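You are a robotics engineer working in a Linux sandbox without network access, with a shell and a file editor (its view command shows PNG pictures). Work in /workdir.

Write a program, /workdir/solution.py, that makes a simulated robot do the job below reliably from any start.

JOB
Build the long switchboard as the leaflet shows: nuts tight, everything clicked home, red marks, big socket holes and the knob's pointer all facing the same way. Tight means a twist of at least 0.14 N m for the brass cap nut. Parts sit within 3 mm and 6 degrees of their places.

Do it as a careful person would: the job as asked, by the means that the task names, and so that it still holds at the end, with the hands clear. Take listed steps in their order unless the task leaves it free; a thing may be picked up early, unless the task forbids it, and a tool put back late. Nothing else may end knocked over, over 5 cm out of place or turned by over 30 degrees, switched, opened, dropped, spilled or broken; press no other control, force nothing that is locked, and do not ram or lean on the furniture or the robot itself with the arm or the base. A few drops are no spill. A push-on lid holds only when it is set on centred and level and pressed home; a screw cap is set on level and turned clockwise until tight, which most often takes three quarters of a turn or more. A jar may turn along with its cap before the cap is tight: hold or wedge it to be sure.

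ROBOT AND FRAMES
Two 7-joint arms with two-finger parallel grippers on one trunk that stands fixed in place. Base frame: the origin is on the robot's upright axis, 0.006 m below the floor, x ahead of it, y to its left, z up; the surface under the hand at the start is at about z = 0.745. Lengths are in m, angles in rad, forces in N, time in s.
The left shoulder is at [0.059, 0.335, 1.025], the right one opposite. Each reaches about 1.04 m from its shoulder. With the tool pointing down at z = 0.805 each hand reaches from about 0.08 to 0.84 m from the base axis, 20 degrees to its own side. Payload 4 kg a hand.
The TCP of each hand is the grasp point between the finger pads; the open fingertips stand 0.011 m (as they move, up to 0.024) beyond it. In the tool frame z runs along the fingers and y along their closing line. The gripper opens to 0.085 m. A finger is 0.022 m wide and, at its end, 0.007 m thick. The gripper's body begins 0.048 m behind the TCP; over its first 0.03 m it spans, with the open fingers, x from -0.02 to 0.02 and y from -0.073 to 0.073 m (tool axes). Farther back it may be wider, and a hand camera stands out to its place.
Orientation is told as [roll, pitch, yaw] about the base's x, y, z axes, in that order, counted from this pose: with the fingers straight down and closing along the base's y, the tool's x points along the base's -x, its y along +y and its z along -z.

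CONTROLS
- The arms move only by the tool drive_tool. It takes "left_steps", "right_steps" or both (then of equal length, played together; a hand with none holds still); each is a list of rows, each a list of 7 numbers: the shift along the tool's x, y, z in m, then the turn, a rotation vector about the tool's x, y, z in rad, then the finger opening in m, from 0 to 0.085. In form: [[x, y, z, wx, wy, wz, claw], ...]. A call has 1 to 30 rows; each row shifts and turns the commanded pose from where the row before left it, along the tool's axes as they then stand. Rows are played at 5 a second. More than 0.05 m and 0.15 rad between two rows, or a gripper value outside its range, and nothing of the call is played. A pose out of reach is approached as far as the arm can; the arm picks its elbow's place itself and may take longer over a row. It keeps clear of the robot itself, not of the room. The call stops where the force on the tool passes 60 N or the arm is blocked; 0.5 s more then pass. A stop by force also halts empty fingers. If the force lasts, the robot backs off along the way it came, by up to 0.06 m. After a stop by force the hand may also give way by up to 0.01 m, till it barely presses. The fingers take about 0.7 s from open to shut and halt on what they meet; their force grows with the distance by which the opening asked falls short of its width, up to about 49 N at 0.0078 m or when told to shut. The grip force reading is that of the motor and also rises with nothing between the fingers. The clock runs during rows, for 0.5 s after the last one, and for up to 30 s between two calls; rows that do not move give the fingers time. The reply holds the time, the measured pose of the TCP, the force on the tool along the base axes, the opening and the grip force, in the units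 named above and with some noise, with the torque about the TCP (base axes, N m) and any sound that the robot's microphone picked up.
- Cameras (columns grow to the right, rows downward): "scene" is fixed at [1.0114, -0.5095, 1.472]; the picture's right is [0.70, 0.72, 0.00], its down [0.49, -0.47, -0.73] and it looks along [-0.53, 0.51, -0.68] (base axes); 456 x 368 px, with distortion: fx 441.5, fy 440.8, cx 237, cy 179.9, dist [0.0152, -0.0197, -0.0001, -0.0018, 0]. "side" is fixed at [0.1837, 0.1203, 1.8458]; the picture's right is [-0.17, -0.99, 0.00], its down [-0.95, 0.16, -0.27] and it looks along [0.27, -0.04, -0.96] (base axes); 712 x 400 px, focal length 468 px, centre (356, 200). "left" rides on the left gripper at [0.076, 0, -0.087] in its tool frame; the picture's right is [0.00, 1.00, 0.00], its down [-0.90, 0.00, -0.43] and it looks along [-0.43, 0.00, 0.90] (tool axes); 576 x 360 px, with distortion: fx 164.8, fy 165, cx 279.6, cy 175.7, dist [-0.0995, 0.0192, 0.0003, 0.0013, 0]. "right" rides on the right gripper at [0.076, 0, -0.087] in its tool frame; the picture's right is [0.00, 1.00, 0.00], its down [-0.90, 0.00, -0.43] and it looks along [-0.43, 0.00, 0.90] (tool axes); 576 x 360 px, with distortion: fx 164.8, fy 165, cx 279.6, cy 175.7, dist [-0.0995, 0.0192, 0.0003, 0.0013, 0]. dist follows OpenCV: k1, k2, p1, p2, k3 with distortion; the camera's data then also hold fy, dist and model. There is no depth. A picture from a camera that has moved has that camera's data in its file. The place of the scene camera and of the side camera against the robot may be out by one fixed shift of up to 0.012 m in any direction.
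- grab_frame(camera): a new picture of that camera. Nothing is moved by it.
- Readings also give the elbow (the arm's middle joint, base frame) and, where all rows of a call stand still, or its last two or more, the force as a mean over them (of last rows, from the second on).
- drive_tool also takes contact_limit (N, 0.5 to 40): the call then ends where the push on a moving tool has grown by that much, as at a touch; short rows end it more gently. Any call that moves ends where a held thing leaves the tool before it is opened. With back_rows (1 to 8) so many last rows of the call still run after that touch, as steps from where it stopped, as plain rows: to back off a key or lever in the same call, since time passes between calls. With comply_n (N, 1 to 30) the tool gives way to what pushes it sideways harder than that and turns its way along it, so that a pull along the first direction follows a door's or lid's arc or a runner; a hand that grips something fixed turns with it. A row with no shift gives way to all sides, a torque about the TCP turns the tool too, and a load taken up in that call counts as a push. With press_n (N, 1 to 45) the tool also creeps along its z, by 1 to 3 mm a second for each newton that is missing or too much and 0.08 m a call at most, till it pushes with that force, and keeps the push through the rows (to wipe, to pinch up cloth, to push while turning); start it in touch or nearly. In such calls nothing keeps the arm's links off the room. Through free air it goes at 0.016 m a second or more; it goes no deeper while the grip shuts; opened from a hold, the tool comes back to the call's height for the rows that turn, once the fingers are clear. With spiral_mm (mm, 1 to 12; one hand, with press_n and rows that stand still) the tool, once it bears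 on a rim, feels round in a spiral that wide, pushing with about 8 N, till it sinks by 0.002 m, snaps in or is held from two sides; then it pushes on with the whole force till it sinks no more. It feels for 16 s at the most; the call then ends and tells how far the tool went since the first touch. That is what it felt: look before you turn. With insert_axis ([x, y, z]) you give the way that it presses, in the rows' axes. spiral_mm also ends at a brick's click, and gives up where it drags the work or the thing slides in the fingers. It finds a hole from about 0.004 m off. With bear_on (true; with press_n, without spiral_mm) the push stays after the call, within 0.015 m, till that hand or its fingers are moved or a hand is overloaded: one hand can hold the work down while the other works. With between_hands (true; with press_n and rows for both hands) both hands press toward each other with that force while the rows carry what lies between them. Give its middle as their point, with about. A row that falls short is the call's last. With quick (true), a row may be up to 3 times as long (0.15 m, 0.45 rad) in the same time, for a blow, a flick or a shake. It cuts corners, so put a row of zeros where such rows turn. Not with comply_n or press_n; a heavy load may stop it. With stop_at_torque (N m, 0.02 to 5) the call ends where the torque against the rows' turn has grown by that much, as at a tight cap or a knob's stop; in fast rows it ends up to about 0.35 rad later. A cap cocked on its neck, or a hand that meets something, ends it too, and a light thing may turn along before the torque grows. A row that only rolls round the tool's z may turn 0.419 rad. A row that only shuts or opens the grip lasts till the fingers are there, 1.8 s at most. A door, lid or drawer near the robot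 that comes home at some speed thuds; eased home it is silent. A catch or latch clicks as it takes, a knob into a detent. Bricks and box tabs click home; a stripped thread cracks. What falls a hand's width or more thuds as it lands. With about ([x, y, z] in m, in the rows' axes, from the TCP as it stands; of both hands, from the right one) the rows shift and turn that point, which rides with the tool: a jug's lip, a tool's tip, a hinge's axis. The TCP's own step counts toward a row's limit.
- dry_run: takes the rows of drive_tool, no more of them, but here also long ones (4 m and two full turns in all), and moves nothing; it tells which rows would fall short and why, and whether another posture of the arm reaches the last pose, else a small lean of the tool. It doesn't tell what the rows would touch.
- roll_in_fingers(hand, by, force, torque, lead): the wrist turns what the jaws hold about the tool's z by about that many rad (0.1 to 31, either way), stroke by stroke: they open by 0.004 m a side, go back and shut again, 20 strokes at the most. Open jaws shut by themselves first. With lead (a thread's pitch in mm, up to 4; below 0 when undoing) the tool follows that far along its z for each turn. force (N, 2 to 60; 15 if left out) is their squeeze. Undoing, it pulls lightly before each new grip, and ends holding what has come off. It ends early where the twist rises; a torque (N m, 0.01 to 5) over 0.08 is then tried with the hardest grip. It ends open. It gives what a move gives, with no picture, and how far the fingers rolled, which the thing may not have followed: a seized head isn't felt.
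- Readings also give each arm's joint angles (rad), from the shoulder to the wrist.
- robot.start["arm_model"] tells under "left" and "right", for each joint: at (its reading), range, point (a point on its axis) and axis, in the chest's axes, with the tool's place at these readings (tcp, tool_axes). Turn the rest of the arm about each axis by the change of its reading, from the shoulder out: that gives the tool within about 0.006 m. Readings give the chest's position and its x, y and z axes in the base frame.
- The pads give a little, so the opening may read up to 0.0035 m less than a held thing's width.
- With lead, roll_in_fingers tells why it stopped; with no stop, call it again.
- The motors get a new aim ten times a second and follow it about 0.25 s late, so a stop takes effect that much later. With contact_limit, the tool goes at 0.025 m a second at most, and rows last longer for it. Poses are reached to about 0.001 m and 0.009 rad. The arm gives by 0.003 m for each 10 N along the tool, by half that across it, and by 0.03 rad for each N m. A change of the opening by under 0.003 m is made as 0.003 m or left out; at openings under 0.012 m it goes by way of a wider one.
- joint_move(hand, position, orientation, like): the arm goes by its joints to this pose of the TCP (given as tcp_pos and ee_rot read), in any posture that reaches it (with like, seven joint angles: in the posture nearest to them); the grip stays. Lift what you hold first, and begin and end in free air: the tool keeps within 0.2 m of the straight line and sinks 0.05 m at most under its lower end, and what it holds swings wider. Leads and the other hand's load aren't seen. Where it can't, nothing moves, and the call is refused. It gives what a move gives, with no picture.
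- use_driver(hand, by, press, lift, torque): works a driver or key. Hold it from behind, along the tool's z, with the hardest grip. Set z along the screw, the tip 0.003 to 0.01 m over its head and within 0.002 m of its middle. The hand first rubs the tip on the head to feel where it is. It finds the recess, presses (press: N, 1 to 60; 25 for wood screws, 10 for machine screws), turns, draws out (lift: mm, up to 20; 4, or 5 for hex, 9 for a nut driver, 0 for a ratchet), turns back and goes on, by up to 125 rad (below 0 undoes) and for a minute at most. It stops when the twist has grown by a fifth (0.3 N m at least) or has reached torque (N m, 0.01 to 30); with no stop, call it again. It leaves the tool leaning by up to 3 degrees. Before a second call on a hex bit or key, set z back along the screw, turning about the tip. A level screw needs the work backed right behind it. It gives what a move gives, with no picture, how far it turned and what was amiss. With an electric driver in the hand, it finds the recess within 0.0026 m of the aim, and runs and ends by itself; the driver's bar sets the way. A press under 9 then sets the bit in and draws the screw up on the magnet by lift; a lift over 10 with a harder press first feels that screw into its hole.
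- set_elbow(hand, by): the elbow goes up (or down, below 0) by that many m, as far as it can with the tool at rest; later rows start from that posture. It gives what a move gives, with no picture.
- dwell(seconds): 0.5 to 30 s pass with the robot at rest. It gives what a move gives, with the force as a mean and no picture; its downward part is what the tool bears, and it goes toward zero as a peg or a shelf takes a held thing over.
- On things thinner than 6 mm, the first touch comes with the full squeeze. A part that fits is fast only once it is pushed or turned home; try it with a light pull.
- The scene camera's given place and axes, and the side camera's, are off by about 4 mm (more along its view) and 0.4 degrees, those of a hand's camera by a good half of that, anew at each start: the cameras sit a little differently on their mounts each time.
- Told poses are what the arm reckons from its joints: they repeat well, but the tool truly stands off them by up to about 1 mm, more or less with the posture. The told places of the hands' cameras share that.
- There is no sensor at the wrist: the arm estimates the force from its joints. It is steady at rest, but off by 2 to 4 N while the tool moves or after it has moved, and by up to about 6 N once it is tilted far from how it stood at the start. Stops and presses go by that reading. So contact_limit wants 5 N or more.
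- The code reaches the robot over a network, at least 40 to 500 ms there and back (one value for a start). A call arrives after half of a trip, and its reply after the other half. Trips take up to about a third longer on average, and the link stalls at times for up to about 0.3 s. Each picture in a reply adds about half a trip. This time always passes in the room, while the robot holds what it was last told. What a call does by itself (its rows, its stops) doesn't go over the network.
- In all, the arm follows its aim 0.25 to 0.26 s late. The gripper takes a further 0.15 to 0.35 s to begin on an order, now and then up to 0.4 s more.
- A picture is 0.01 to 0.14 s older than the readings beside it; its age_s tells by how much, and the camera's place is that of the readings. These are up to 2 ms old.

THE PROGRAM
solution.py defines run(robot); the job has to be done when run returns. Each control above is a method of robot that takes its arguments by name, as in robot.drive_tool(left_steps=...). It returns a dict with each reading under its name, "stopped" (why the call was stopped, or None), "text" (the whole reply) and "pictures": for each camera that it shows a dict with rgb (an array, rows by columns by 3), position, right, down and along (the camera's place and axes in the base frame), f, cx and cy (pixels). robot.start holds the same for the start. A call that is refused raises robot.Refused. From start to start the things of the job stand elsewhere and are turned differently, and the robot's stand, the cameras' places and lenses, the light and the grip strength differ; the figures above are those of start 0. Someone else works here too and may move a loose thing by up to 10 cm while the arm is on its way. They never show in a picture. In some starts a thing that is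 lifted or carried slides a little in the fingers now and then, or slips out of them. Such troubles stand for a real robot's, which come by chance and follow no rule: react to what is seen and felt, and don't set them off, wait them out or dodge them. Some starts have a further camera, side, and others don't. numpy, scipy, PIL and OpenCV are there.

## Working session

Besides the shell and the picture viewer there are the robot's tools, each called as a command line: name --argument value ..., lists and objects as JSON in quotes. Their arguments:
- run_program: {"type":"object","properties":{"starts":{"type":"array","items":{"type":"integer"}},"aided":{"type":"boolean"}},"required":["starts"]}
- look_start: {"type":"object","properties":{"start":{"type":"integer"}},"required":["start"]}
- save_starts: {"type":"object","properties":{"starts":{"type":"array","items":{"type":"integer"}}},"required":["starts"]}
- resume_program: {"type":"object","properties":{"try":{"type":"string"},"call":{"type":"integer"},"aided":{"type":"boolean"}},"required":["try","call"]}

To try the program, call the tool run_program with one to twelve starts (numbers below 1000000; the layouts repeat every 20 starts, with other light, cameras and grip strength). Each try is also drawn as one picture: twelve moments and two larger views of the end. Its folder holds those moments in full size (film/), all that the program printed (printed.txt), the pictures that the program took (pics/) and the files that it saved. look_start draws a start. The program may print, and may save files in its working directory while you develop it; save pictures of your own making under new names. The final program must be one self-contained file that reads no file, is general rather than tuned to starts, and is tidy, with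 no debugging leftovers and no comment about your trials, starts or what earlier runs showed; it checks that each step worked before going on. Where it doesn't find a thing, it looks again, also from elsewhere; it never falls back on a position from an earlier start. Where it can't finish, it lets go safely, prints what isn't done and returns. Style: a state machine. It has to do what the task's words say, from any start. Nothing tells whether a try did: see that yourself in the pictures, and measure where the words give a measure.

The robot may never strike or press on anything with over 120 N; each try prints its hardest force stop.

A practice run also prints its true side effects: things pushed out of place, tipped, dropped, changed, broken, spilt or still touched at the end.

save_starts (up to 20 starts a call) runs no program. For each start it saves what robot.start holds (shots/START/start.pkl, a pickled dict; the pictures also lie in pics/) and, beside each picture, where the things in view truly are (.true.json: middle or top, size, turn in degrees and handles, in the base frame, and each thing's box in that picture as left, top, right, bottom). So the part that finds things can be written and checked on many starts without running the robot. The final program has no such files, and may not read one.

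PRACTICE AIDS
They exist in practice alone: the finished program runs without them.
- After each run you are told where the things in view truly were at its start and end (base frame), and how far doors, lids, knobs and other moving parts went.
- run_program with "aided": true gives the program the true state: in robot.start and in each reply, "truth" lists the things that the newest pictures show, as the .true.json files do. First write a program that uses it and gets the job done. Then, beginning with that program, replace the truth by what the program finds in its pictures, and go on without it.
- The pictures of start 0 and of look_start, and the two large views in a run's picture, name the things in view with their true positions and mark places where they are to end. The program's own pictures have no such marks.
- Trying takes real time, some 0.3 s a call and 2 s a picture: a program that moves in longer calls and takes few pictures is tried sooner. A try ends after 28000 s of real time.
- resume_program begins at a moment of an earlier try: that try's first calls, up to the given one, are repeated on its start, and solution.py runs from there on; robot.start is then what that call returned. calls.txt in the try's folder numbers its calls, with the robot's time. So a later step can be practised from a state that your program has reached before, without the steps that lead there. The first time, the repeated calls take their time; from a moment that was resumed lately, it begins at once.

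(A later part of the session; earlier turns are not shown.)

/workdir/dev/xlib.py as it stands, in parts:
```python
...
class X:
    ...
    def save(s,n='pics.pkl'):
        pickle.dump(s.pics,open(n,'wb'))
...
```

View /workdir/runs/053_start269/film.png

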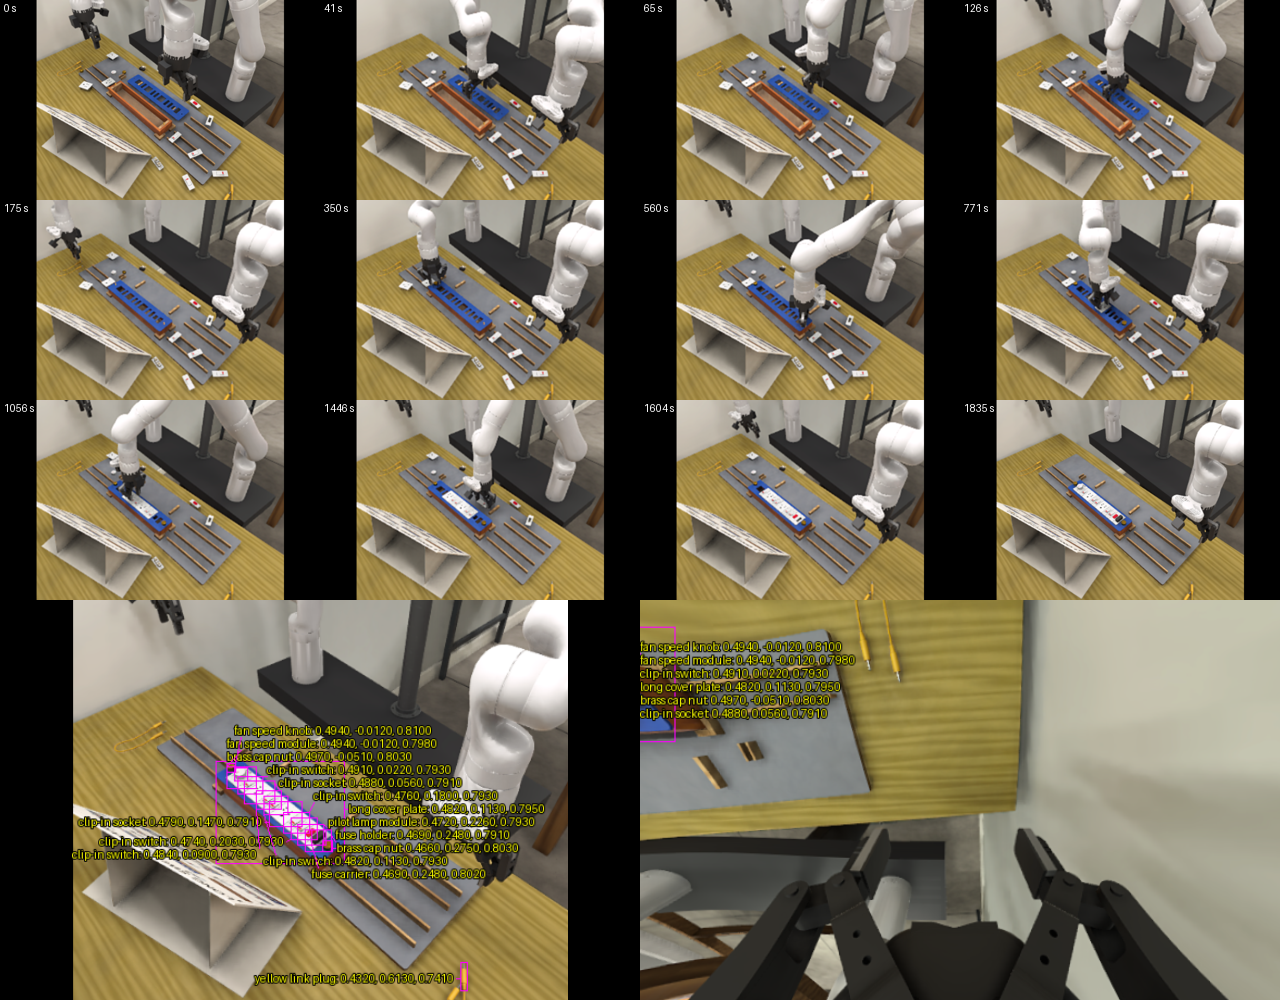

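run_program --starts '[270,271,272,273,274,275,276,277,278,279]'

```text
start 270: the program ran to its end; ended at 1963 s after 1001 calls; force stops 0; side effects: none; picture: runs/054_start270/film.png
truly, at the start (base frame, m): long cover plate middle [0.609, 0.005, 0.761], turned -84.0 degrees; brass cap nut middle [0.614, -0.32, 0.753], turned -50.0 degrees; brass cap nut middle [0.543, -0.364, 0.741], turned -165.0 degrees; clip-in socket middle [0.739, -0.21, 0.758], turned -84.0 degrees; clip-in socket middle [0.841, -0.346, 0.745], turned 35.0 degrees; clip-in switch middle [0.772, 0.363, 0.754], turned 95.0 degrees; clip-in switch middle [0.683, 0.364, 0.759], turned 99.0 degrees; clip-in switch middle [0.775, 0.225, 0.746], turned -158.0 degrees; clip-in switch middle [0.692, 0.271, 0.759], turned -105.0 degrees; clip-in switch middle [0.581, 0.327, 0.759], turned -41.0 degrees; fuse holder middle [0.671, 0.472, 0.745], turned -11.0 degrees; pilot lamp module middle [0.754, 0.445, 0.746], turned 76.0 degrees; fan speed module middle [0.753, -0.36, 0.764], turned -84.0 degrees; fuse carrier middle [0.515, -0.009, 0.741], turned 158.0 degrees; fan speed knob middle [0.653, -0.399, 0.754], turned 71.0 degrees; switchboard kit board middle [0.657, 0.009, 0.749], turned -84.0 degrees
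truly, at the end (base frame, m): long cover plate middle [0.717, 0.016, 0.792], turned -84.0 degrees; brass cap nut middle [0.733, -0.144, 0.8], turned -116.0 degrees; brass cap nut middle [0.701, 0.175, 0.8], turned 78.0 degrees; clip-in socket middle [0.714, 0.049, 0.788], turned -84.0 degrees; clip-in socket middle [0.723, -0.039, 0.788], turned -85.0 degrees; clip-in switch middle [0.726, -0.073, 0.789], turned -84.0 degrees; clip-in switch middle [0.709, 0.104, 0.789], turned -85.0 degrees; clip-in switch middle [0.719, -0.006, 0.789], turned -84.0 degrees; clip-in switch middle [0.717, 0.016, 0.789], turned -83.0 degrees; clip-in switch middle [0.711, 0.082, 0.789], turned -84.0 degrees; fuse holder middle [0.704, 0.148, 0.788], turned -84.0 degrees; pilot lamp module middle [0.706, 0.126, 0.789], turned -85.0 degrees; fan speed module middle [0.729, -0.106, 0.794], turned -84.0 degrees; fuse carrier middle [0.704, 0.148, 0.798], turned -84.0 degrees; fan speed knob middle [0.729, -0.106, 0.807], turned -83.0 degrees; yellow link plug middle [0.673, 0.569, 0.739], turned 137.0 degrees
The switchboard is built.

start 271: the program ran to its end; ended at 1601 s after 820 calls; force stops 0; side effects: none; picture: runs/054_start271/film.png
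truly, at the start (base frame, m): long cover plate middle [0.579, 0.08, 0.767], turned -86.0 degrees; brass cap nut middle [0.764, -0.179, 0.759], turned 160.0 degrees; brass cap nut middle [0.657, -0.217, 0.759], turned -179.0 degrees; clip-in socket middle [0.701, -0.139, 0.765], turned -86.0 degrees; clip-in socket middle [0.545, -0.305, 0.763], turned 29.0 degrees; clip-in switch middle [0.662, 0.466, 0.766], turned -86.0 degrees; clip-in switch middle [0.669, 0.313, 0.766], turned -25.0 degrees; clip-in switch middle [0.666, 0.392, 0.766], turned 98.0 degrees; clip-in switch middle [0.751, 0.451, 0.75], turned 30.0 degrees; clip-in switch middle [0.496, 0.228, 0.764], turned 24.0 degrees; fuse holder middle [0.46, 0.433, 0.751], turned 53.0 degrees; pilot lamp module middle [0.538, 0.526, 0.753], turned 2.0 degrees; fan speed module middle [0.626, -0.301, 0.769], turned 39.0 degrees; fuse carrier middle [0.513, -0.049, 0.759], turned 134.0 degrees; fan speed knob middle [0.615, -0.186, 0.76], turned -175.0 degrees; switchboard kit board middle [0.627, 0.083, 0.755], turned -86.0 degrees
truly, at the end (base frame, m): long cover plate middle [0.687, 0.085, 0.798], turned -87.0 degrees; brass cap nut middle [0.677, 0.245, 0.806], turned 25.0 degrees; brass cap nut middle [0.696, -0.074, 0.806], turned -12.0 degrees; clip-in socket middle [0.69, 0.03, 0.794], turned -87.0 degrees; clip-in socket middle [0.685, 0.119, 0.794], turned -87.0 degrees; clip-in switch middle [0.683, 0.152, 0.796], turned -87.0 degrees; clip-in switch middle [0.688, 0.063, 0.796], turned -87.0 degrees; clip-in switch middle [0.687, 0.085, 0.796], turned -87.0 degrees; clip-in switch middle [0.692, -0.003, 0.796], turned -87.0 degrees; clip-in switch middle [0.682, 0.174, 0.796], turned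 -87.0 degrees; fuse holder middle [0.679, 0.218, 0.794], turned -86.0 degrees; pilot lamp module middle [0.68, 0.196, 0.796], turned -87.0 degrees; fan speed module middle [0.694, -0.036, 0.801], turned -87.0 degrees; fuse carrier middle [0.679, 0.218, 0.805], turned -86.0 degrees; fan speed knob middle [0.694, -0.036, 0.813], turned -86.0 degrees; yellow link plug middle [0.721, 0.658, 0.746], turned 127.0 degrees
The switchboard is built.

start 272: the program ran to its end; ended at 1782 s after 878 calls; force stops 0; side effects: none; picture: runs/054_start272/film.png
truly, at the start (base frame, m): long cover plate middle [0.448, 0.068, 0.775], turned -91.0 degrees; brass cap nut middle [0.345, -0.298, 0.757], turned -81.0 degrees; brass cap nut middle [0.344, -0.175, 0.755], turned -70.0 degrees; clip-in socket middle [0.55, -0.159, 0.772], turned -91.0 degrees; clip-in socket middle [0.393, -0.235, 0.77], turned -95.0 degrees; clip-in switch middle [0.57, 0.439, 0.772], turned 12.0 degrees; clip-in switch middle [0.646, 0.426, 0.76], turned -74.0 degrees; clip-in switch middle [0.561, 0.338, 0.774], turned -91.0 degrees; clip-in switch middle [0.65, 0.345, 0.76], turned -21.0 degrees; clip-in switch middle [0.351, 0.305, 0.758], turned 66.0 degrees; fuse holder middle [0.557, 0.515, 0.759], turned 80.0 degrees; pilot lamp module middle [0.422, 0.383, 0.772], turned -10.0 degrees; fan speed module middle [0.63, -0.29, 0.77], turned 1.0 degrees; fuse carrier middle [0.543, -0.375, 0.755], turned -40.0 degrees; fan speed knob middle [0.437, -0.312, 0.768], turned 152.0 degrees; long varnished back box middle [0.555, 0.066, 0.789], turned -91.0 degrees
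truly, at the end (base frame, m): long cover plate middle [0.555, 0.067, 0.806], turned -91.0 degrees; brass cap nut middle [0.559, 0.224, 0.814], turned 20.0 degrees; brass cap nut middle [0.551, -0.092, 0.814], turned 114.0 degrees; clip-in socket middle [0.553, 0.012, 0.802], turned -91.0 degrees; clip-in socket middle [0.555, 0.1, 0.802], turned -91.0 degrees; clip-in switch middle [0.554, 0.045, 0.803], turned -91.0 degrees; clip-in switch middle [0.556, 0.133, 0.803], turned -92.0 degrees; clip-in switch middle [0.555, 0.067, 0.803], turned -91.0 degrees; clip-in switch middle [0.557, 0.155, 0.803], turned -91.0 degrees; clip-in switch middle [0.553, -0.021, 0.803], turned -91.0 degrees; fuse holder middle [0.558, 0.198, 0.802], turned -91.0 degrees; pilot lamp module middle [0.557, 0.176, 0.803], turned -92.0 degrees; fan speed module middle [0.552, -0.054, 0.808], turned -91.0 degrees; fuse carrier middle [0.558, 0.198, 0.812], turned 89.0 degrees; fan speed knob middle [0.552, -0.054, 0.82], turned -92.0 degrees; yellow link plug middle [0.554, -0.467, 0.754], turned 67.0 degrees
nut at -163 mm, FASTEN: the fingers did not close on it
The switchboard is built.

start 273: the program ran to its end; ended at 1666 s after 771 calls; force stops 0; side effects: none; picture: runs/054_start273/film.png
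truly, at the start (base frame, m): long cover plate middle [0.468, -0.116, 0.775], turned -97.0 degrees; brass cap nut middle [0.624, -0.455, 0.757], turned 12.0 degrees; brass cap nut middle [0.48, -0.394, 0.767], turned 67.0 degrees; clip-in socket middle [0.547, -0.349, 0.772], turned -97.0 degrees; clip-in socket middle [0.328, -0.478, 0.759], turned 77.0 degrees; clip-in switch middle [0.716, 0.224, 0.76], turned -93.0 degrees; clip-in switch middle [0.611, 0.19, 0.774], turned 83.0 degrees; clip-in switch middle [0.605, 0.138, 0.774], turned -97.0 degrees; clip-in switch middle [0.677, 0.06, 0.76], turned 12.0 degrees; clip-in switch middle [0.56, 0.313, 0.76], turned -82.0 degrees; fuse holder middle [0.459, 0.334, 0.759], turned -61.0 degrees; pilot lamp module middle [0.397, 0.128, 0.758], turned 17.0 degrees; fan speed module middle [0.621, -0.397, 0.765], turned -98.0 degrees; fuse carrier middle [0.351, -0.204, 0.756], turned -28.0 degrees; fan speed knob middle [0.434, -0.486, 0.768], turned 111.0 degrees; switchboard kit board middle [0.515, -0.122, 0.763], turned -97.0 degrees
truly, at the end (base frame, m): long cover plate middle [0.574, -0.128, 0.805], turned -97.0 degrees; brass cap nut middle [0.591, 0.027, 0.813], turned 137.0 degrees; brass cap nut middle [0.555, -0.284, 0.813], turned -26.0 degrees; clip-in socket middle [0.567, -0.182, 0.801], turned -97.0 degrees; clip-in socket middle [0.577, -0.096, 0.801], turned -97.0 degrees; clip-in switch middle [0.571, -0.15, 0.803], turned -97.0 degrees; clip-in switch middle [0.581, -0.064, 0.803], turned -97.0 degrees; clip-in switch middle [0.574, -0.128, 0.803], turned -96.0 degrees; clip-in switch middle [0.564, -0.215, 0.803], turned -96.0 degrees; clip-in switch middle [0.584, -0.042, 0.803],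 turned -97.0 degrees; fuse holder middle [0.589, 0.001, 0.801], turned -97.0 degrees; pilot lamp module middle [0.586, -0.02, 0.803], turned 83.0 degrees; fan speed module middle [0.56, -0.247, 0.808], turned -97.0 degrees; fuse carrier middle [0.589, 0.001, 0.811], turned -97.0 degrees; fan speed knob middle [0.56, -0.247, 0.82], turned -96.0 degrees; yellow link plug middle [0.481, -0.658, 0.754], turned 34.0 degrees
The switchboard is built.

start 274: the program ran to its end; ended at 1989 s after 1099 calls; force stops 0; side effects: none; picture: runs/054_start274/film.png
truly, at the start (base frame, m): long cover plate middle [0.357, 0.071, 0.763], turned -86.0 degrees; brass cap nut middle [0.291, -0.229, 0.744], turned -134.0 degrees; brass cap nut middle [0.428, -0.288, 0.755], turned -109.0 degrees; clip-in socket middle [0.478, -0.144, 0.76], turned -86.0 degrees; clip-in socket middle [0.34, -0.338, 0.758], turned 161.0 degrees; clip-in switch middle [0.555, 0.37, 0.748], turned 2.0 degrees; clip-in switch middle [0.471, 0.454, 0.76], turned 7.0 degrees; clip-in switch middle [0.527, 0.478, 0.748], turned 125.0 degrees; clip-in switch middle [0.533, 0.165, 0.748], turned 167.0 degrees; clip-in switch middle [0.23, 0.283, 0.746], turned -166.0 degrees; fuse holder middle [0.292, 0.505, 0.747], turned -142.0 degrees; pilot lamp module middle [0.392, 0.543, 0.748], turned -10.0 degrees; fan speed module middle [0.548, -0.342, 0.757], turned 10.0 degrees; fuse carrier middle [0.28, -0.119, 0.749], turned -120.0 degrees; fan speed knob middle [0.481, -0.231, 0.756], turned -131.0 degrees; long varnished back box middle [0.463, 0.078, 0.777], turned -86.0 degrees
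truly, at the end (base frame, m): long cover plate middle [0.463, 0.078, 0.793], turned -86.0 degrees; brass cap nut middle [0.453, 0.234, 0.801], turned 133.0 degrees; brass cap nut middle [0.474, -0.08, 0.801], turned -144.0 degrees; clip-in socket middle [0.467, 0.023, 0.79], turned -86.0 degrees; clip-in socket middle [0.461, 0.11, 0.79], turned -86.0 degrees; clip-in switch middle [0.469, -0.009, 0.791], turned -87.0 degrees; clip-in switch middle [0.457, 0.164, 0.791], turned -86.0 degrees; clip-in switch middle [0.459, 0.143, 0.791], turned -86.0 degrees; clip-in switch middle [0.463, 0.078, 0.791], turned -86.0 degrees; clip-in switch middle [0.464, 0.056, 0.791], turned -86.0 degrees; fuse holder middle [0.454, 0.208, 0.79], turned -86.0 degrees; pilot lamp module middle [0.456, 0.186, 0.791], turned -86.0 degrees; fan speed module middle [0.471, -0.042, 0.796], turned -86.0 degrees; fuse carrier middle [0.454, 0.208, 0.8], turned 94.0 degrees; fan speed knob middle [0.471, -0.042, 0.808], turned -87.0 degrees; yellow link plug middle [0.457, 0.619, 0.742], turned 97.0 degrees
fan at +124 mm, ALIGN: it slipped out of the fingers
The switchboard is built.

start 275: the program ran to its end; ended at 1681 s after 951 calls; force stops 0; side effects: none; picture: runs/054_start275/film.png
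truly, at the start (base frame, m): long cover plate middle [0.483, -0.044, 0.763], turned -93.0 degrees; brass cap nut middle [0.364, -0.347, 0.743], turned 1.0 degrees; brass cap nut middle [0.577, -0.353, 0.755], turned -73.0 degrees; clip-in socket middle [0.584, -0.283, 0.76], turned -93.0 degrees; clip-in socket middle [0.374, -0.409, 0.752], turned 90.0 degrees; clip-in switch middle [0.707, 0.279, 0.745], turned -20.0 degrees; clip-in switch middle [0.61, 0.289, 0.762], turned 87.0 degrees; clip-in switch middle [0.683, 0.208, 0.748], turned 175.0 degrees; clip-in switch middle [0.608, 0.229, 0.762], turned 66.0 degrees; clip-in switch middle [0.503, 0.24, 0.762], turned 149.0 degrees; fuse holder middle [0.437, 0.32, 0.758], turned -125.0 degrees; pilot lamp module middle [0.435, 0.236, 0.76], turned 23.0 degrees; fan speed module middle [0.641, -0.448, 0.765], turned 9.0 degrees; fuse carrier middle [0.554, -0.497, 0.743], turned 54.0 degrees; fan speed knob middle [0.663, -0.351, 0.744], turned 95.0 degrees; long varnished back box middle [0.595, -0.049, 0.778], turned -93.0 degrees
truly, at the end (base frame, m): long cover plate middle [0.596, -0.048, 0.795], turned -93.0 degrees; brass cap nut middle [0.603, 0.116, 0.804], turned 138.0 degrees; brass cap nut middle [0.587, -0.214, 0.804], turned 94.0 degrees; clip-in socket middle [0.597, -0.014, 0.791], turned -93.0 degrees; clip-in socket middle [0.593, -0.105, 0.791], turned -93.0 degrees; clip-in switch middle [0.591, -0.14, 0.793], turned -93.0 degrees; clip-in switch middle [0.6, 0.043, 0.793], turned -93.0 degrees; clip-in switch middle [0.599, 0.02, 0.793], turned -93.0 degrees; clip-in switch middle [0.596, -0.048, 0.793], turned -93.0 degrees; clip-in switch middle [0.595, -0.071, 0.793], turned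 -93.0 degrees; fuse holder middle [0.602, 0.089, 0.791], turned 87.0 degrees; pilot lamp module middle [0.601, 0.066, 0.793], turned -93.0 degrees; fan speed module middle [0.589, -0.174, 0.798], turned -93.0 degrees; fuse carrier middle [0.602, 0.089, 0.802], turned 87.0 degrees; fan speed knob middle [0.589, -0.174, 0.811], turned -92.0 degrees; yellow link plug middle [0.589, -0.578, 0.741], turned 103.0 degrees
The switchboard is built.

start 276: the program ran to its end; ended at 1416 s after 787 calls; force stops 0; side effects: none; picture: runs/054_start276/film.png
truly, at the start (base frame, m): long cover plate middle [0.394, -0.015, 0.772], turned -92.0 degrees; brass cap nut middle [0.317, -0.402, 0.764], turned 45.0 degrees; brass cap nut middle [0.454, -0.433, 0.753], turned 174.0 degrees; clip-in socket middle [0.492, -0.238, 0.769], turned -92.0 degrees; clip-in socket middle [0.42, -0.362, 0.768], turned -154.0 degrees; clip-in switch middle [0.599, 0.317, 0.758], turned -178.0 degrees; clip-in switch middle [0.509, 0.3, 0.771], turned 88.0 degrees; clip-in switch middle [0.507, 0.249, 0.771], turned -92.0 degrees; clip-in switch middle [0.548, 0.214, 0.77], turned -88.0 degrees; clip-in switch middle [0.37, 0.222, 0.77], turned -31.0 degrees; fuse holder middle [0.39, 0.447, 0.756], turned -36.0 degrees; pilot lamp module middle [0.465, 0.452, 0.758], turned -82.0 degrees; fan speed module middle [0.583, -0.281, 0.762], turned -66.0 degrees; fuse carrier middle [0.33, -0.225, 0.764], turned 115.0 degrees; fan speed knob middle [0.546, -0.405, 0.765], turned 33.0 degrees; long varnished back box middle [0.499, -0.018, 0.786], turned -92.0 degrees
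truly, at the end (base frame, m): long cover plate middle [0.499, -0.018, 0.802], turned -92.0 degrees; brass cap nut middle [0.503, 0.137, 0.81], turned -70.0 degrees; brass cap nut middle [0.494, -0.173, 0.81], turned 107.0 degrees; clip-in socket middle [0.497, -0.072, 0.799], turned -92.0 degrees; clip-in socket middle [0.5, 0.015, 0.799], turned -92.0 degrees; clip-in switch middle [0.502, 0.068, 0.8], turned -92.0 degrees; clip-in switch middle [0.499, -0.018, 0.8], turned -92.0 degrees; clip-in switch middle [0.498, -0.039, 0.8], turned -92.0 degrees; clip-in switch middle [0.501, 0.047, 0.8], turned -93.0 degrees; clip-in switch middle [0.496, -0.104, 0.8], turned -92.0 degrees; fuse holder middle [0.503, 0.111, 0.799], turned -92.0 degrees; pilot lamp module middle [0.502, 0.09, 0.8], turned 88.0 degrees; fan speed module middle [0.495, -0.136, 0.805], turned -92.0 degrees; fuse carrier middle [0.503, 0.111, 0.808], turned -92.0 degrees; fan speed knob middle [0.495, -0.136, 0.817], turned -92.0 degrees; yellow link plug middle [0.506, 0.529, 0.751], turned 135.0 degrees
switch at +90 mm, PICK: it slipped out of the fingers
switch at +90 mm, PICK: it slipped out of the fingers
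The switchboard is built.

start 277: the program ran to its end; ended at 1758 s after 911 calls; force stops 0; side effects: none; picture: runs/054_start277/film.png
truly, at the start (base frame, m): long cover plate middle [0.468, -0.098, 0.77], turned -94.0 degrees; brass cap nut middle [0.473, -0.519, 0.75], turned 110.0 degrees; brass cap nut middle [0.394, -0.409, 0.762], turned 53.0 degrees; clip-in socket middle [0.559, -0.328, 0.767], turned -94.0 degrees; clip-in socket middle [0.446, -0.335, 0.765], turned -29.0 degrees; clip-in switch middle [0.59, 0.131, 0.768], turned 52.0 degrees; clip-in switch middle [0.679, 0.261, 0.755], turned 120.0 degrees; clip-in switch middle [0.673, 0.186, 0.755], turned 41.0 degrees; clip-in switch middle [0.652, -0.102, 0.755], turned -149.0 degrees; clip-in switch middle [0.485, 0.328, 0.755], turned 81.0 degrees; fuse holder middle [0.405, 0.34, 0.753], turned -161.0 degrees; pilot lamp module middle [0.599, 0.333, 0.755], turned -63.0 degrees; fan speed module middle [0.55, -0.475, 0.773], turned -94.0 degrees; fuse carrier middle [0.586, -0.542, 0.75], turned 58.0 degrees; fan speed knob middle [0.655, -0.35, 0.751], turned -83.0 degrees; long varnished back box middle [0.574, -0.105, 0.784], turned -94.0 degrees
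truly, at the end (base frame, m): long cover plate middle [0.575, -0.104, 0.8], turned -94.0 degrees; brass cap nut middle [0.584, 0.053, 0.808], turned 28.0 degrees; brass cap nut middle [0.564, -0.261, 0.808], turned -134.0 degrees; clip-in socket middle [0.577, -0.071, 0.797], turned -94.0 degrees; clip-in socket middle [0.571, -0.159, 0.797], turned -94.0 degrees; clip-in switch middle [0.569, -0.191, 0.798], turned -93.0 degrees; clip-in switch middle [0.575, -0.104, 0.798], turned -94.0 degrees; clip-in switch middle [0.579, -0.039, 0.798], turned -94.0 degrees; clip-in switch middle [0.573, -0.126, 0.798], turned -93.0 degrees; clip-in switch middle [0.58, -0.017, 0.798], turned -93.0 degrees; fuse holder middle [0.583, 0.027, 0.797], turned -93.0 degrees; pilot lamp module middle [0.582, 0.005, 0.798], turned -94.0 degrees; fan speed module middle [0.567, -0.224, 0.803], turned -94.0 degrees; fuse carrier middle [0.583, 0.027, 0.807], turned -94.0 degrees; fan speed knob middle [0.567, -0.224, 0.815], turned -94.0 degrees; yellow link plug middle [0.559, -0.594, 0.749], turned 36.0 degrees
holder at -135 mm, PICK: the fingers closed to 0 mm instead of 53 mm
The switchboard is built.

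start 278: the program ran to its end; ended at 1440 s after 735 calls; force stops 0; side effects: none; picture: runs/054_start278/film.png
truly, at the start (base frame, m): long cover plate middle [0.371, -0.024, 0.766], turned -89.0 degrees; brass cap nut middle [0.55, -0.272, 0.747], turned -4.0 degrees; brass cap nut middle [0.533, -0.32, 0.758], turned -77.0 degrees; clip-in socket middle [0.478, -0.242, 0.763], turned -89.0 degrees; clip-in socket middle [0.406, -0.419, 0.761], turned -35.0 degrees; clip-in switch middle [0.472, 0.346, 0.764], turned -89.0 degrees; clip-in switch middle [0.569, 0.329, 0.751], turned 73.0 degrees; clip-in switch middle [0.534, 0.256, 0.763], turned 85.0 degrees; clip-in switch middle [0.473, 0.192, 0.764], turned -89.0 degrees; clip-in switch middle [0.327, 0.28, 0.763], turned 86.0 degrees; fuse holder middle [0.464, 0.447, 0.75], turned 180.0 degrees; pilot lamp module middle [0.407, 0.431, 0.751], turned -148.0 degrees; fan speed module middle [0.574, -0.432, 0.756], turned -176.0 degrees; fuse carrier middle [0.304, -0.081, 0.758], turned -177.0 degrees; fan speed knob middle [0.52, -0.359, 0.759], turned 22.0 degrees; switchboard leaflet middle [0.71, -0.098, 0.874], turned -101.0 degrees
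truly, at the end (base frame, m): long cover plate middle [0.477, -0.021, 0.796], turned -89.0 degrees; brass cap nut middle [0.475, 0.133, 0.804], turned 82.0 degrees; brass cap nut middle [0.478, -0.177, 0.804], turned -140.0 degrees; clip-in socket middle [0.476, 0.011, 0.792], turned -89.0 degrees; clip-in socket middle [0.477, -0.075, 0.792], turned -89.0 degrees; clip-in switch middle [0.477, -0.021, 0.793], turned -89.0 degrees; clip-in switch middle [0.476, 0.065, 0.793], turned -89.0 degrees; clip-in switch middle [0.477, -0.043, 0.793], turned -89.0 degrees; clip-in switch middle [0.476, 0.043, 0.793], turned -89.0 degrees; clip-in switch middle [0.478, -0.107, 0.793], turned -89.0 degrees; fuse holder middle [0.475, 0.108, 0.792], turned 91.0 degrees; pilot lamp module middle [0.475, 0.086, 0.793], turned 91.0 degrees; fan speed module middle [0.478, -0.14, 0.798], turned -89.0 degrees; fuse carrier middle [0.475, 0.108, 0.802], turned 91.0 degrees; fan speed knob middle [0.478, -0.14, 0.81], turned -89.0 degrees; yellow link plug middle [0.512, 0.519, 0.745], turned 91.0 degrees
The switchboard is built.

start 279: the program ran to its end; ended at 1689 s after 942 calls; force stops 0; side effects: none; picture: runs/054_start279/film.png
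truly, at the start (base frame, m): long cover plate middle [0.481, -0.033, 0.769], turned -86.0 degrees; brass cap nut middle [0.406, -0.29, 0.749], turned 14.0 degrees; brass cap nut middle [0.493, -0.408, 0.761], turned 98.0 degrees; clip-in socket middle [0.607, -0.253, 0.766], turned -86.0 degrees; clip-in socket middle [0.612, -0.328, 0.766], turned 94.0 degrees; clip-in switch middle [0.563, 0.278, 0.763], turned -174.0 degrees; clip-in switch middle [0.663, 0.311, 0.754], turned 36.0 degrees; clip-in switch middle [0.661, 0.177, 0.751], turned 4.0 degrees; clip-in switch middle [0.573, 0.199, 0.768], turned -86.0 degrees; clip-in switch middle [0.639, 0.438, 0.754], turned -121.0 degrees; fuse holder middle [0.374, 0.172, 0.759], turned 74.0 degrees; pilot lamp module middle [0.472, 0.423, 0.752], turned 94.0 degrees; fan speed module middle [0.695, -0.283, 0.765], turned -134.0 degrees; fuse carrier middle [0.416, -0.086, 0.761], turned -75.0 degrees; fan speed knob middle [0.495, -0.321, 0.762], turned -12.0 degrees; long varnished back box middle [0.59, -0.025, 0.783], turned -86.0 degrees
truly, at the end (base frame, m): long cover plate middle [0.59, -0.024, 0.8], turned -86.0 degrees; brass cap nut middle [0.602, -0.185, 0.809], turned 42.0 degrees; brass cap nut middle [0.578, 0.137, 0.809], turned 153.0 degrees; clip-in socket middle [0.588, 0.01, 0.797], turned -86.0 degrees; clip-in socket middle [0.595, -0.079, 0.797], turned -85.0 degrees; clip-in switch middle [0.592, -0.046, 0.798], turned -86.0 degrees; clip-in switch middle [0.584, 0.066, 0.798], turned -86.0 degrees; clip-in switch middle [0.59, -0.024, 0.798], turned -85.0 degrees; clip-in switch middle [0.585, 0.043, 0.798], turned -86.0 degrees; clip-in switch middle [0.597, -0.113, 0.798],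 turned -85.0 degrees; fuse holder middle [0.58, 0.11, 0.797], turned 94.0 degrees; pilot lamp module middle [0.582, 0.088, 0.798], turned -86.0 degrees; fan speed module middle [0.6, -0.146, 0.803], turned -86.0 degrees; fuse carrier middle [0.58, 0.11, 0.807], turned -86.0 degrees; fan speed knob middle [0.6, -0.146, 0.816], turned -86.0 degrees; yellow link plug middle [0.543, 0.506, 0.747], turned 119.0 degrees
The switchboard is built.
```

```bash
cd /workdir; sed -n '/^def screw_tight/,/^def /p' src/60_skills.py; sed -n '/^def twist/,/^def /p' src/60_skills.py; grep -n "roll_in" runs/054_start272/calls.txt | cut -c1-260; ls runs/054_start272 runs/054_start272/film
```

```text
def screw_tight(arm, seat, plate, width):
    """Roll a nut down its stud until the twist rises; as that reading is rough, turn on until the fingers slip."""
    if not -2 * MM < touch(arm, seat, SHUT) < LOOSELY_SEATED:
        raise Astray("it is not on its stud")
    rise(arm, 0.005)
    for _ in range(6):
        arm.grip(width + FINGER_ROOM)
        upright = pointing_down(np.degrees(heading_of(arm.pose.R)))
        arm.go(fingertips_on(seat.p - Z * TWISTING_DEPTH, upright, width))
        reply = arm.rig.call("roll_in_fingers", hand=arm.name, by=20.0, force=15.0, torque=NUT_TORQUE, lead=NUT_PITCH)
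        arm.aim, arm.opening = arm.pose, arm.width
        if "shut on nothing" in str(reply["stopped"]):
            raise Astray("it fell off its stud")
        if "rose to the torque" in str(reply["stopped"]):
            break
    else:
        raise Setback("it did not get tight")
    arm.grip(width + FINGER_ROOM)
    rise(arm, HOVER)
    twist(arm, seat, width, -45)
    if height_over_seat(arm, seat, plate, SHUT) > 1.5 * MM:
        raise Setback("it jammed before it was down")


def twist(arm, seat, width, degrees):
    """Turn a mounted knob or nut, in a grip that slips at about twice the twist that a nut needs."""
    across = seat.inverse @ fingertips_on(seat.p - Z * TWISTING_DEPTH, touching_axes(arm, seat), width)
    first, last = (seat @ Pose(R=spin(Z, share * degrees)) @ across for share in (-0.5, 0.5))
    arm.go(first.shifted(Z * HOVER))
    arm.feel(first)
    arm.grip(width - TWISTING_SQUEEZE)
    if abs(arm.width - width) > 3 * MM:
        raise Setback("the fingers did not close on it")
    arm.drive(arm.rows([last], swing=0.04) + arm.rest(2))
    arm.grip(width + FINGER_ROOM)
    rise(arm, HOVER)


def screw_tight(arm, seat, plate, width):
147:147 306.2 s roll_in_fingers
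151:151 383.9 s roll_in_fingers
154:154 426.7 s roll_in_fingers
261:261 679.9 s roll_in_fingers
266:266 759.1 s roll_in_fingers
269:269 800.9 s roll_in_fingers
292:292 848.4 s roll_in_fingers
runs/054_start272:
calls.txt
film
film.png
pics
printed.txt
solution.py

runs/054_start272/film:
00_0s.png
01_38s.png
02_74s.png
03_108s.png
04_176s.png
05_306s.png
06_526s.png
07_848s.png
08_1163s.png
09_1359s.png
10_1587s.png
11_1782s.png
```

```bash
cd /workdir && cmp solution.py /tmp/solution_v7.py && echo same; wc solution.py; grep -n "print(" solution.py; grep -nE "open\(|pickle|imwrite|imread|truth|np\.load|import os|import sys|time\.sleep" solution.py; grep -niE "#.*(trial|start [0-9]|run [0-9]|debug|todo|earlier)" solution.py; grep -nE "^\s*#" solution.py | grep -v -- "-----" | cut -c1-150
```

```text
same
  2468  14287 120321 solution.py
1429:    def footprint(self, part, cell):
1461:            under = cv2.fillConvexPoly(0 * patches, self.footprint(part, 2), 1) > 0
1472:                patches &= 1 - cv2.dilate(cv2.fillConvexPoly(0 * patches, self.footprint(part, 2), 1), round_window(9))
2051:            print(f"{self.job}, {state.name}: {setback}")
2461:                print(f"The {arm.name} hand is not parked: {setback}")
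2463:        print(f"Not done: {', '.join(map(str, undone))}." if undone else "The switchboard is built.")
23:# Geometry
95:# The shape of a hand, in the tool frame
102:# Palm, body, rear block, camera, camera housing and wrist: (x from, x to, half width in y, z from, z to) in mm
156:# Cameras
268:# Fitting known outlines to pictures
382:# The arms
680:# The plate and the box: x runs to the robot's right, y away from it; sizes in mm before scaling
698:# How far a pose may be off before it is fitted to pictures: shifts in m, then turns in rad
704:# The share of the plate's edges that a fit must match to be believed at all, and to end the search
784:# The loose parts: origin in the middle of the top face, y toward the mark; sizes in mm before scaling
787:# The paints; the light comes from above, so a white face looks dimmer where it slants or is steep
885:# Small dark spots and red tints that tell the sides apart: (paint, x, y, z, facing up or down, weight)
895:# The tilts at which each part can rest on level ground
968:# The bench: maps of all that stands fast, in the frame of the box's rim and in mm before scaling
1142:# Recognising the loose parts
1374:# Keeping stock of the parts
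1532:# Choosing grasps and ways
1541:# How near the hand may come to things: (pads or rest of the hand, mm beside, mm above, cost of coming nearer)
1544:# For fitting a part: how far the tool may be pitched against it, and from how high (mm) it may slide into its seat
1547:# How many degrees short of standing upright, and of lying on its side, a part may be let go and still settle there
1777:# What one arm can do
1785:# A held part that stays so many mm above its seat has landed on the rim
1788:# Where a part lies in the tool frame in the three pictures that fix its pose
1968:# The state machine
1975:# For the left hand, and mirrored for the right: places to look for the kit from, in the base frame,
1976:# and places of the camera in the plate's frame, each with the hand's turn and roll
2057:    # ---- what the states share ----
2201:    # ---- the states ----
```

```bash
cd /workdir && python - <<'E'
from PIL import Image, ImageDraw
import glob
ims=[]
for s in range(260,280):
    d=glob.glob(f'runs/05[34]_start{s}')[0]
    im=Image.open(sorted(glob.glob(d+'/film/11_*'))[0]).convert('RGB')
    im.thumbnail((400,330)); ImageDraw.Draw(im).text((4,4),str(s),fill=(255,0,0)); ims.append(im)
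w,h=ims[0].size
sheet=Image.new('RGB',(w*5,h*4))
for i,im in enumerate(ims): sheet.paste(im,(i%5*w,i//5*h))
sheet.save('/tmp/ends.png'); print(sheet.size)
E
for s in $(seq 260 279); do echo -n "$s:$(grep -c roll_in runs/05[34]_start$s/calls.txt) "; done; echo; cat runs/05[34]_start*/printed.txt | sort | uniq -c
```

```text
(2000, 1000)
260:6 261:6 262:6 263:4 264:6 265:6 266:6 267:4 268:6 269:6 270:6 271:6 272:7 273:6 274:4 275:6 276:5 277:6 278:4 279:6 
     20 The switchboard is built.
      1 carrier at -135 mm, PICK: the fingers met something on their way in
      1 fan at +124 mm, ALIGN: it slipped out of the fingers
      1 holder at -135 mm, PICK: the fingers closed to 0 mm instead of 53 mm
      1 nut at +163 mm, PICK: the fingers closed to 0 mm instead of 18 mm
      1 nut at -163 mm, ALIGN: it slipped out of the fingers
      1 nut at -163 mm, FASTEN: the fingers did not close on it
      1 switch at +90 mm, LOCATE: there is no way to take it
      2 switch at +90 mm, PICK: it slipped out of the fingers
      2 switch at +90 mm, PICK: the fingers closed to 46 mm instead of 55 mm
```

View /tmp/ends.png

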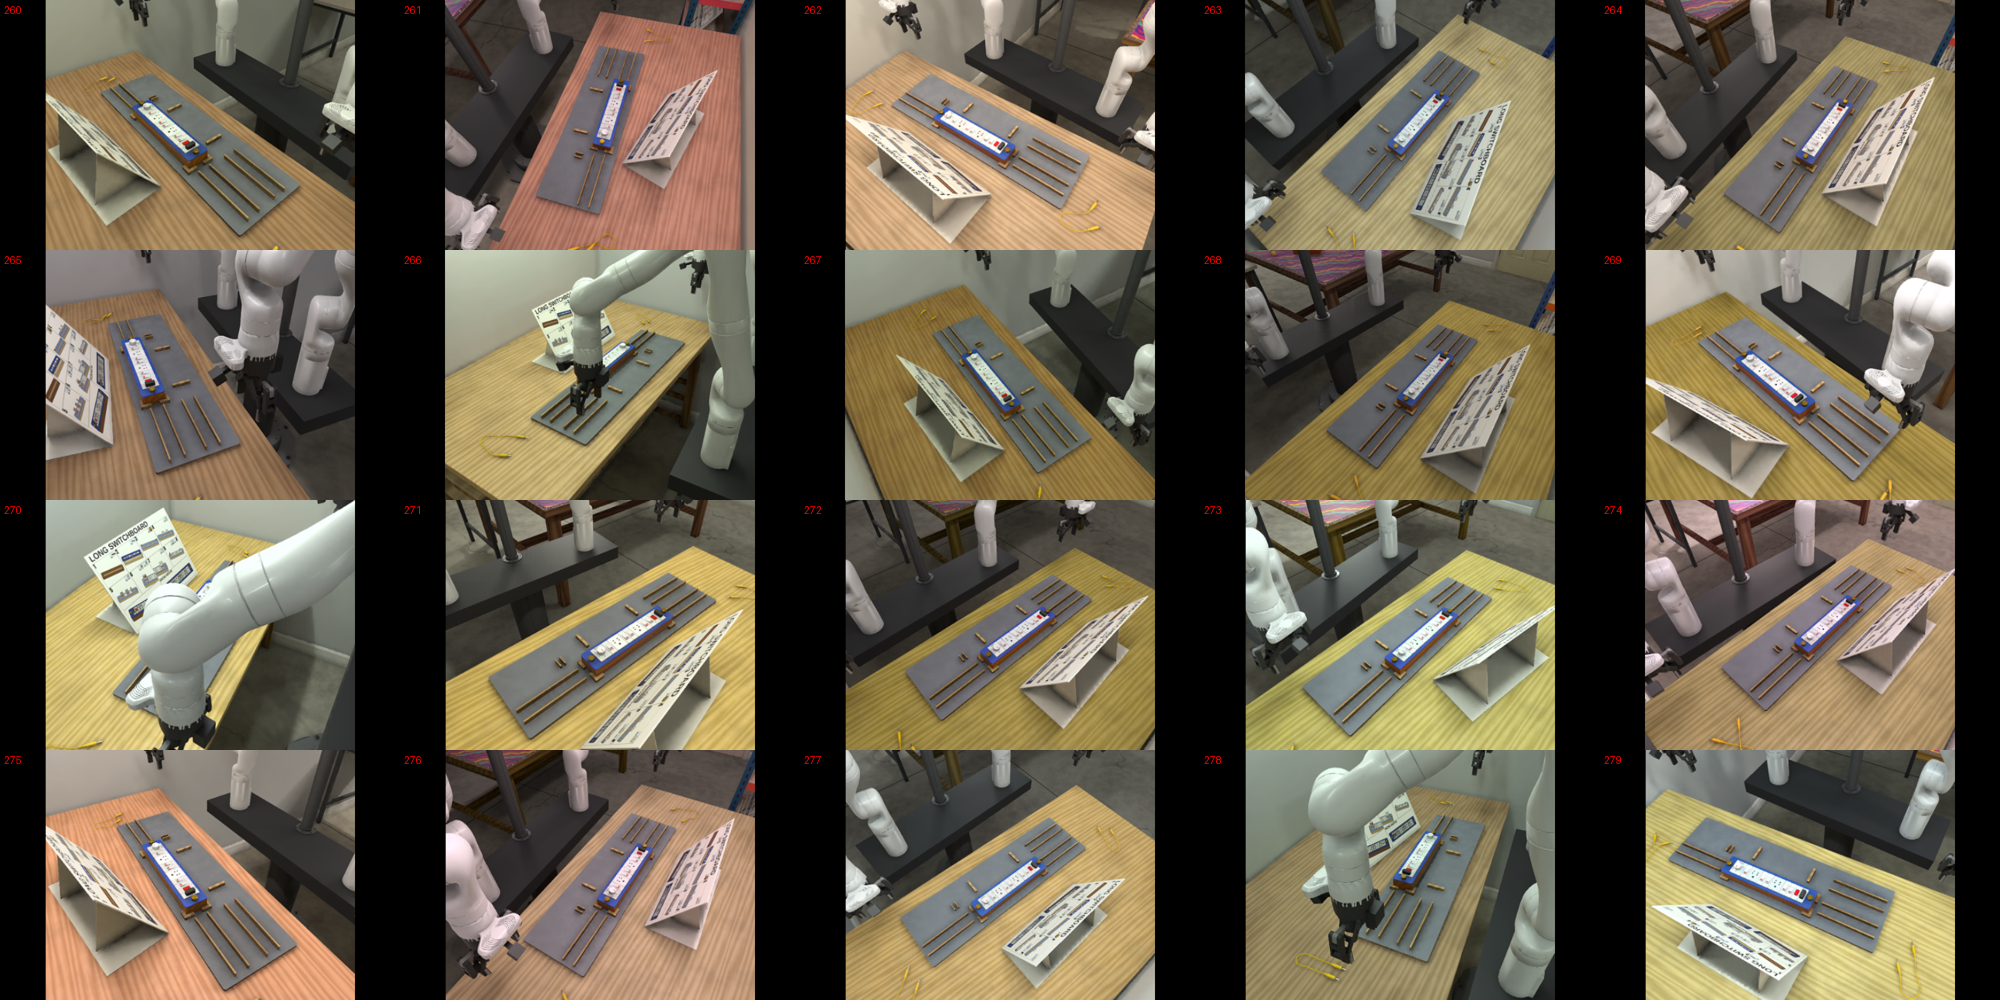

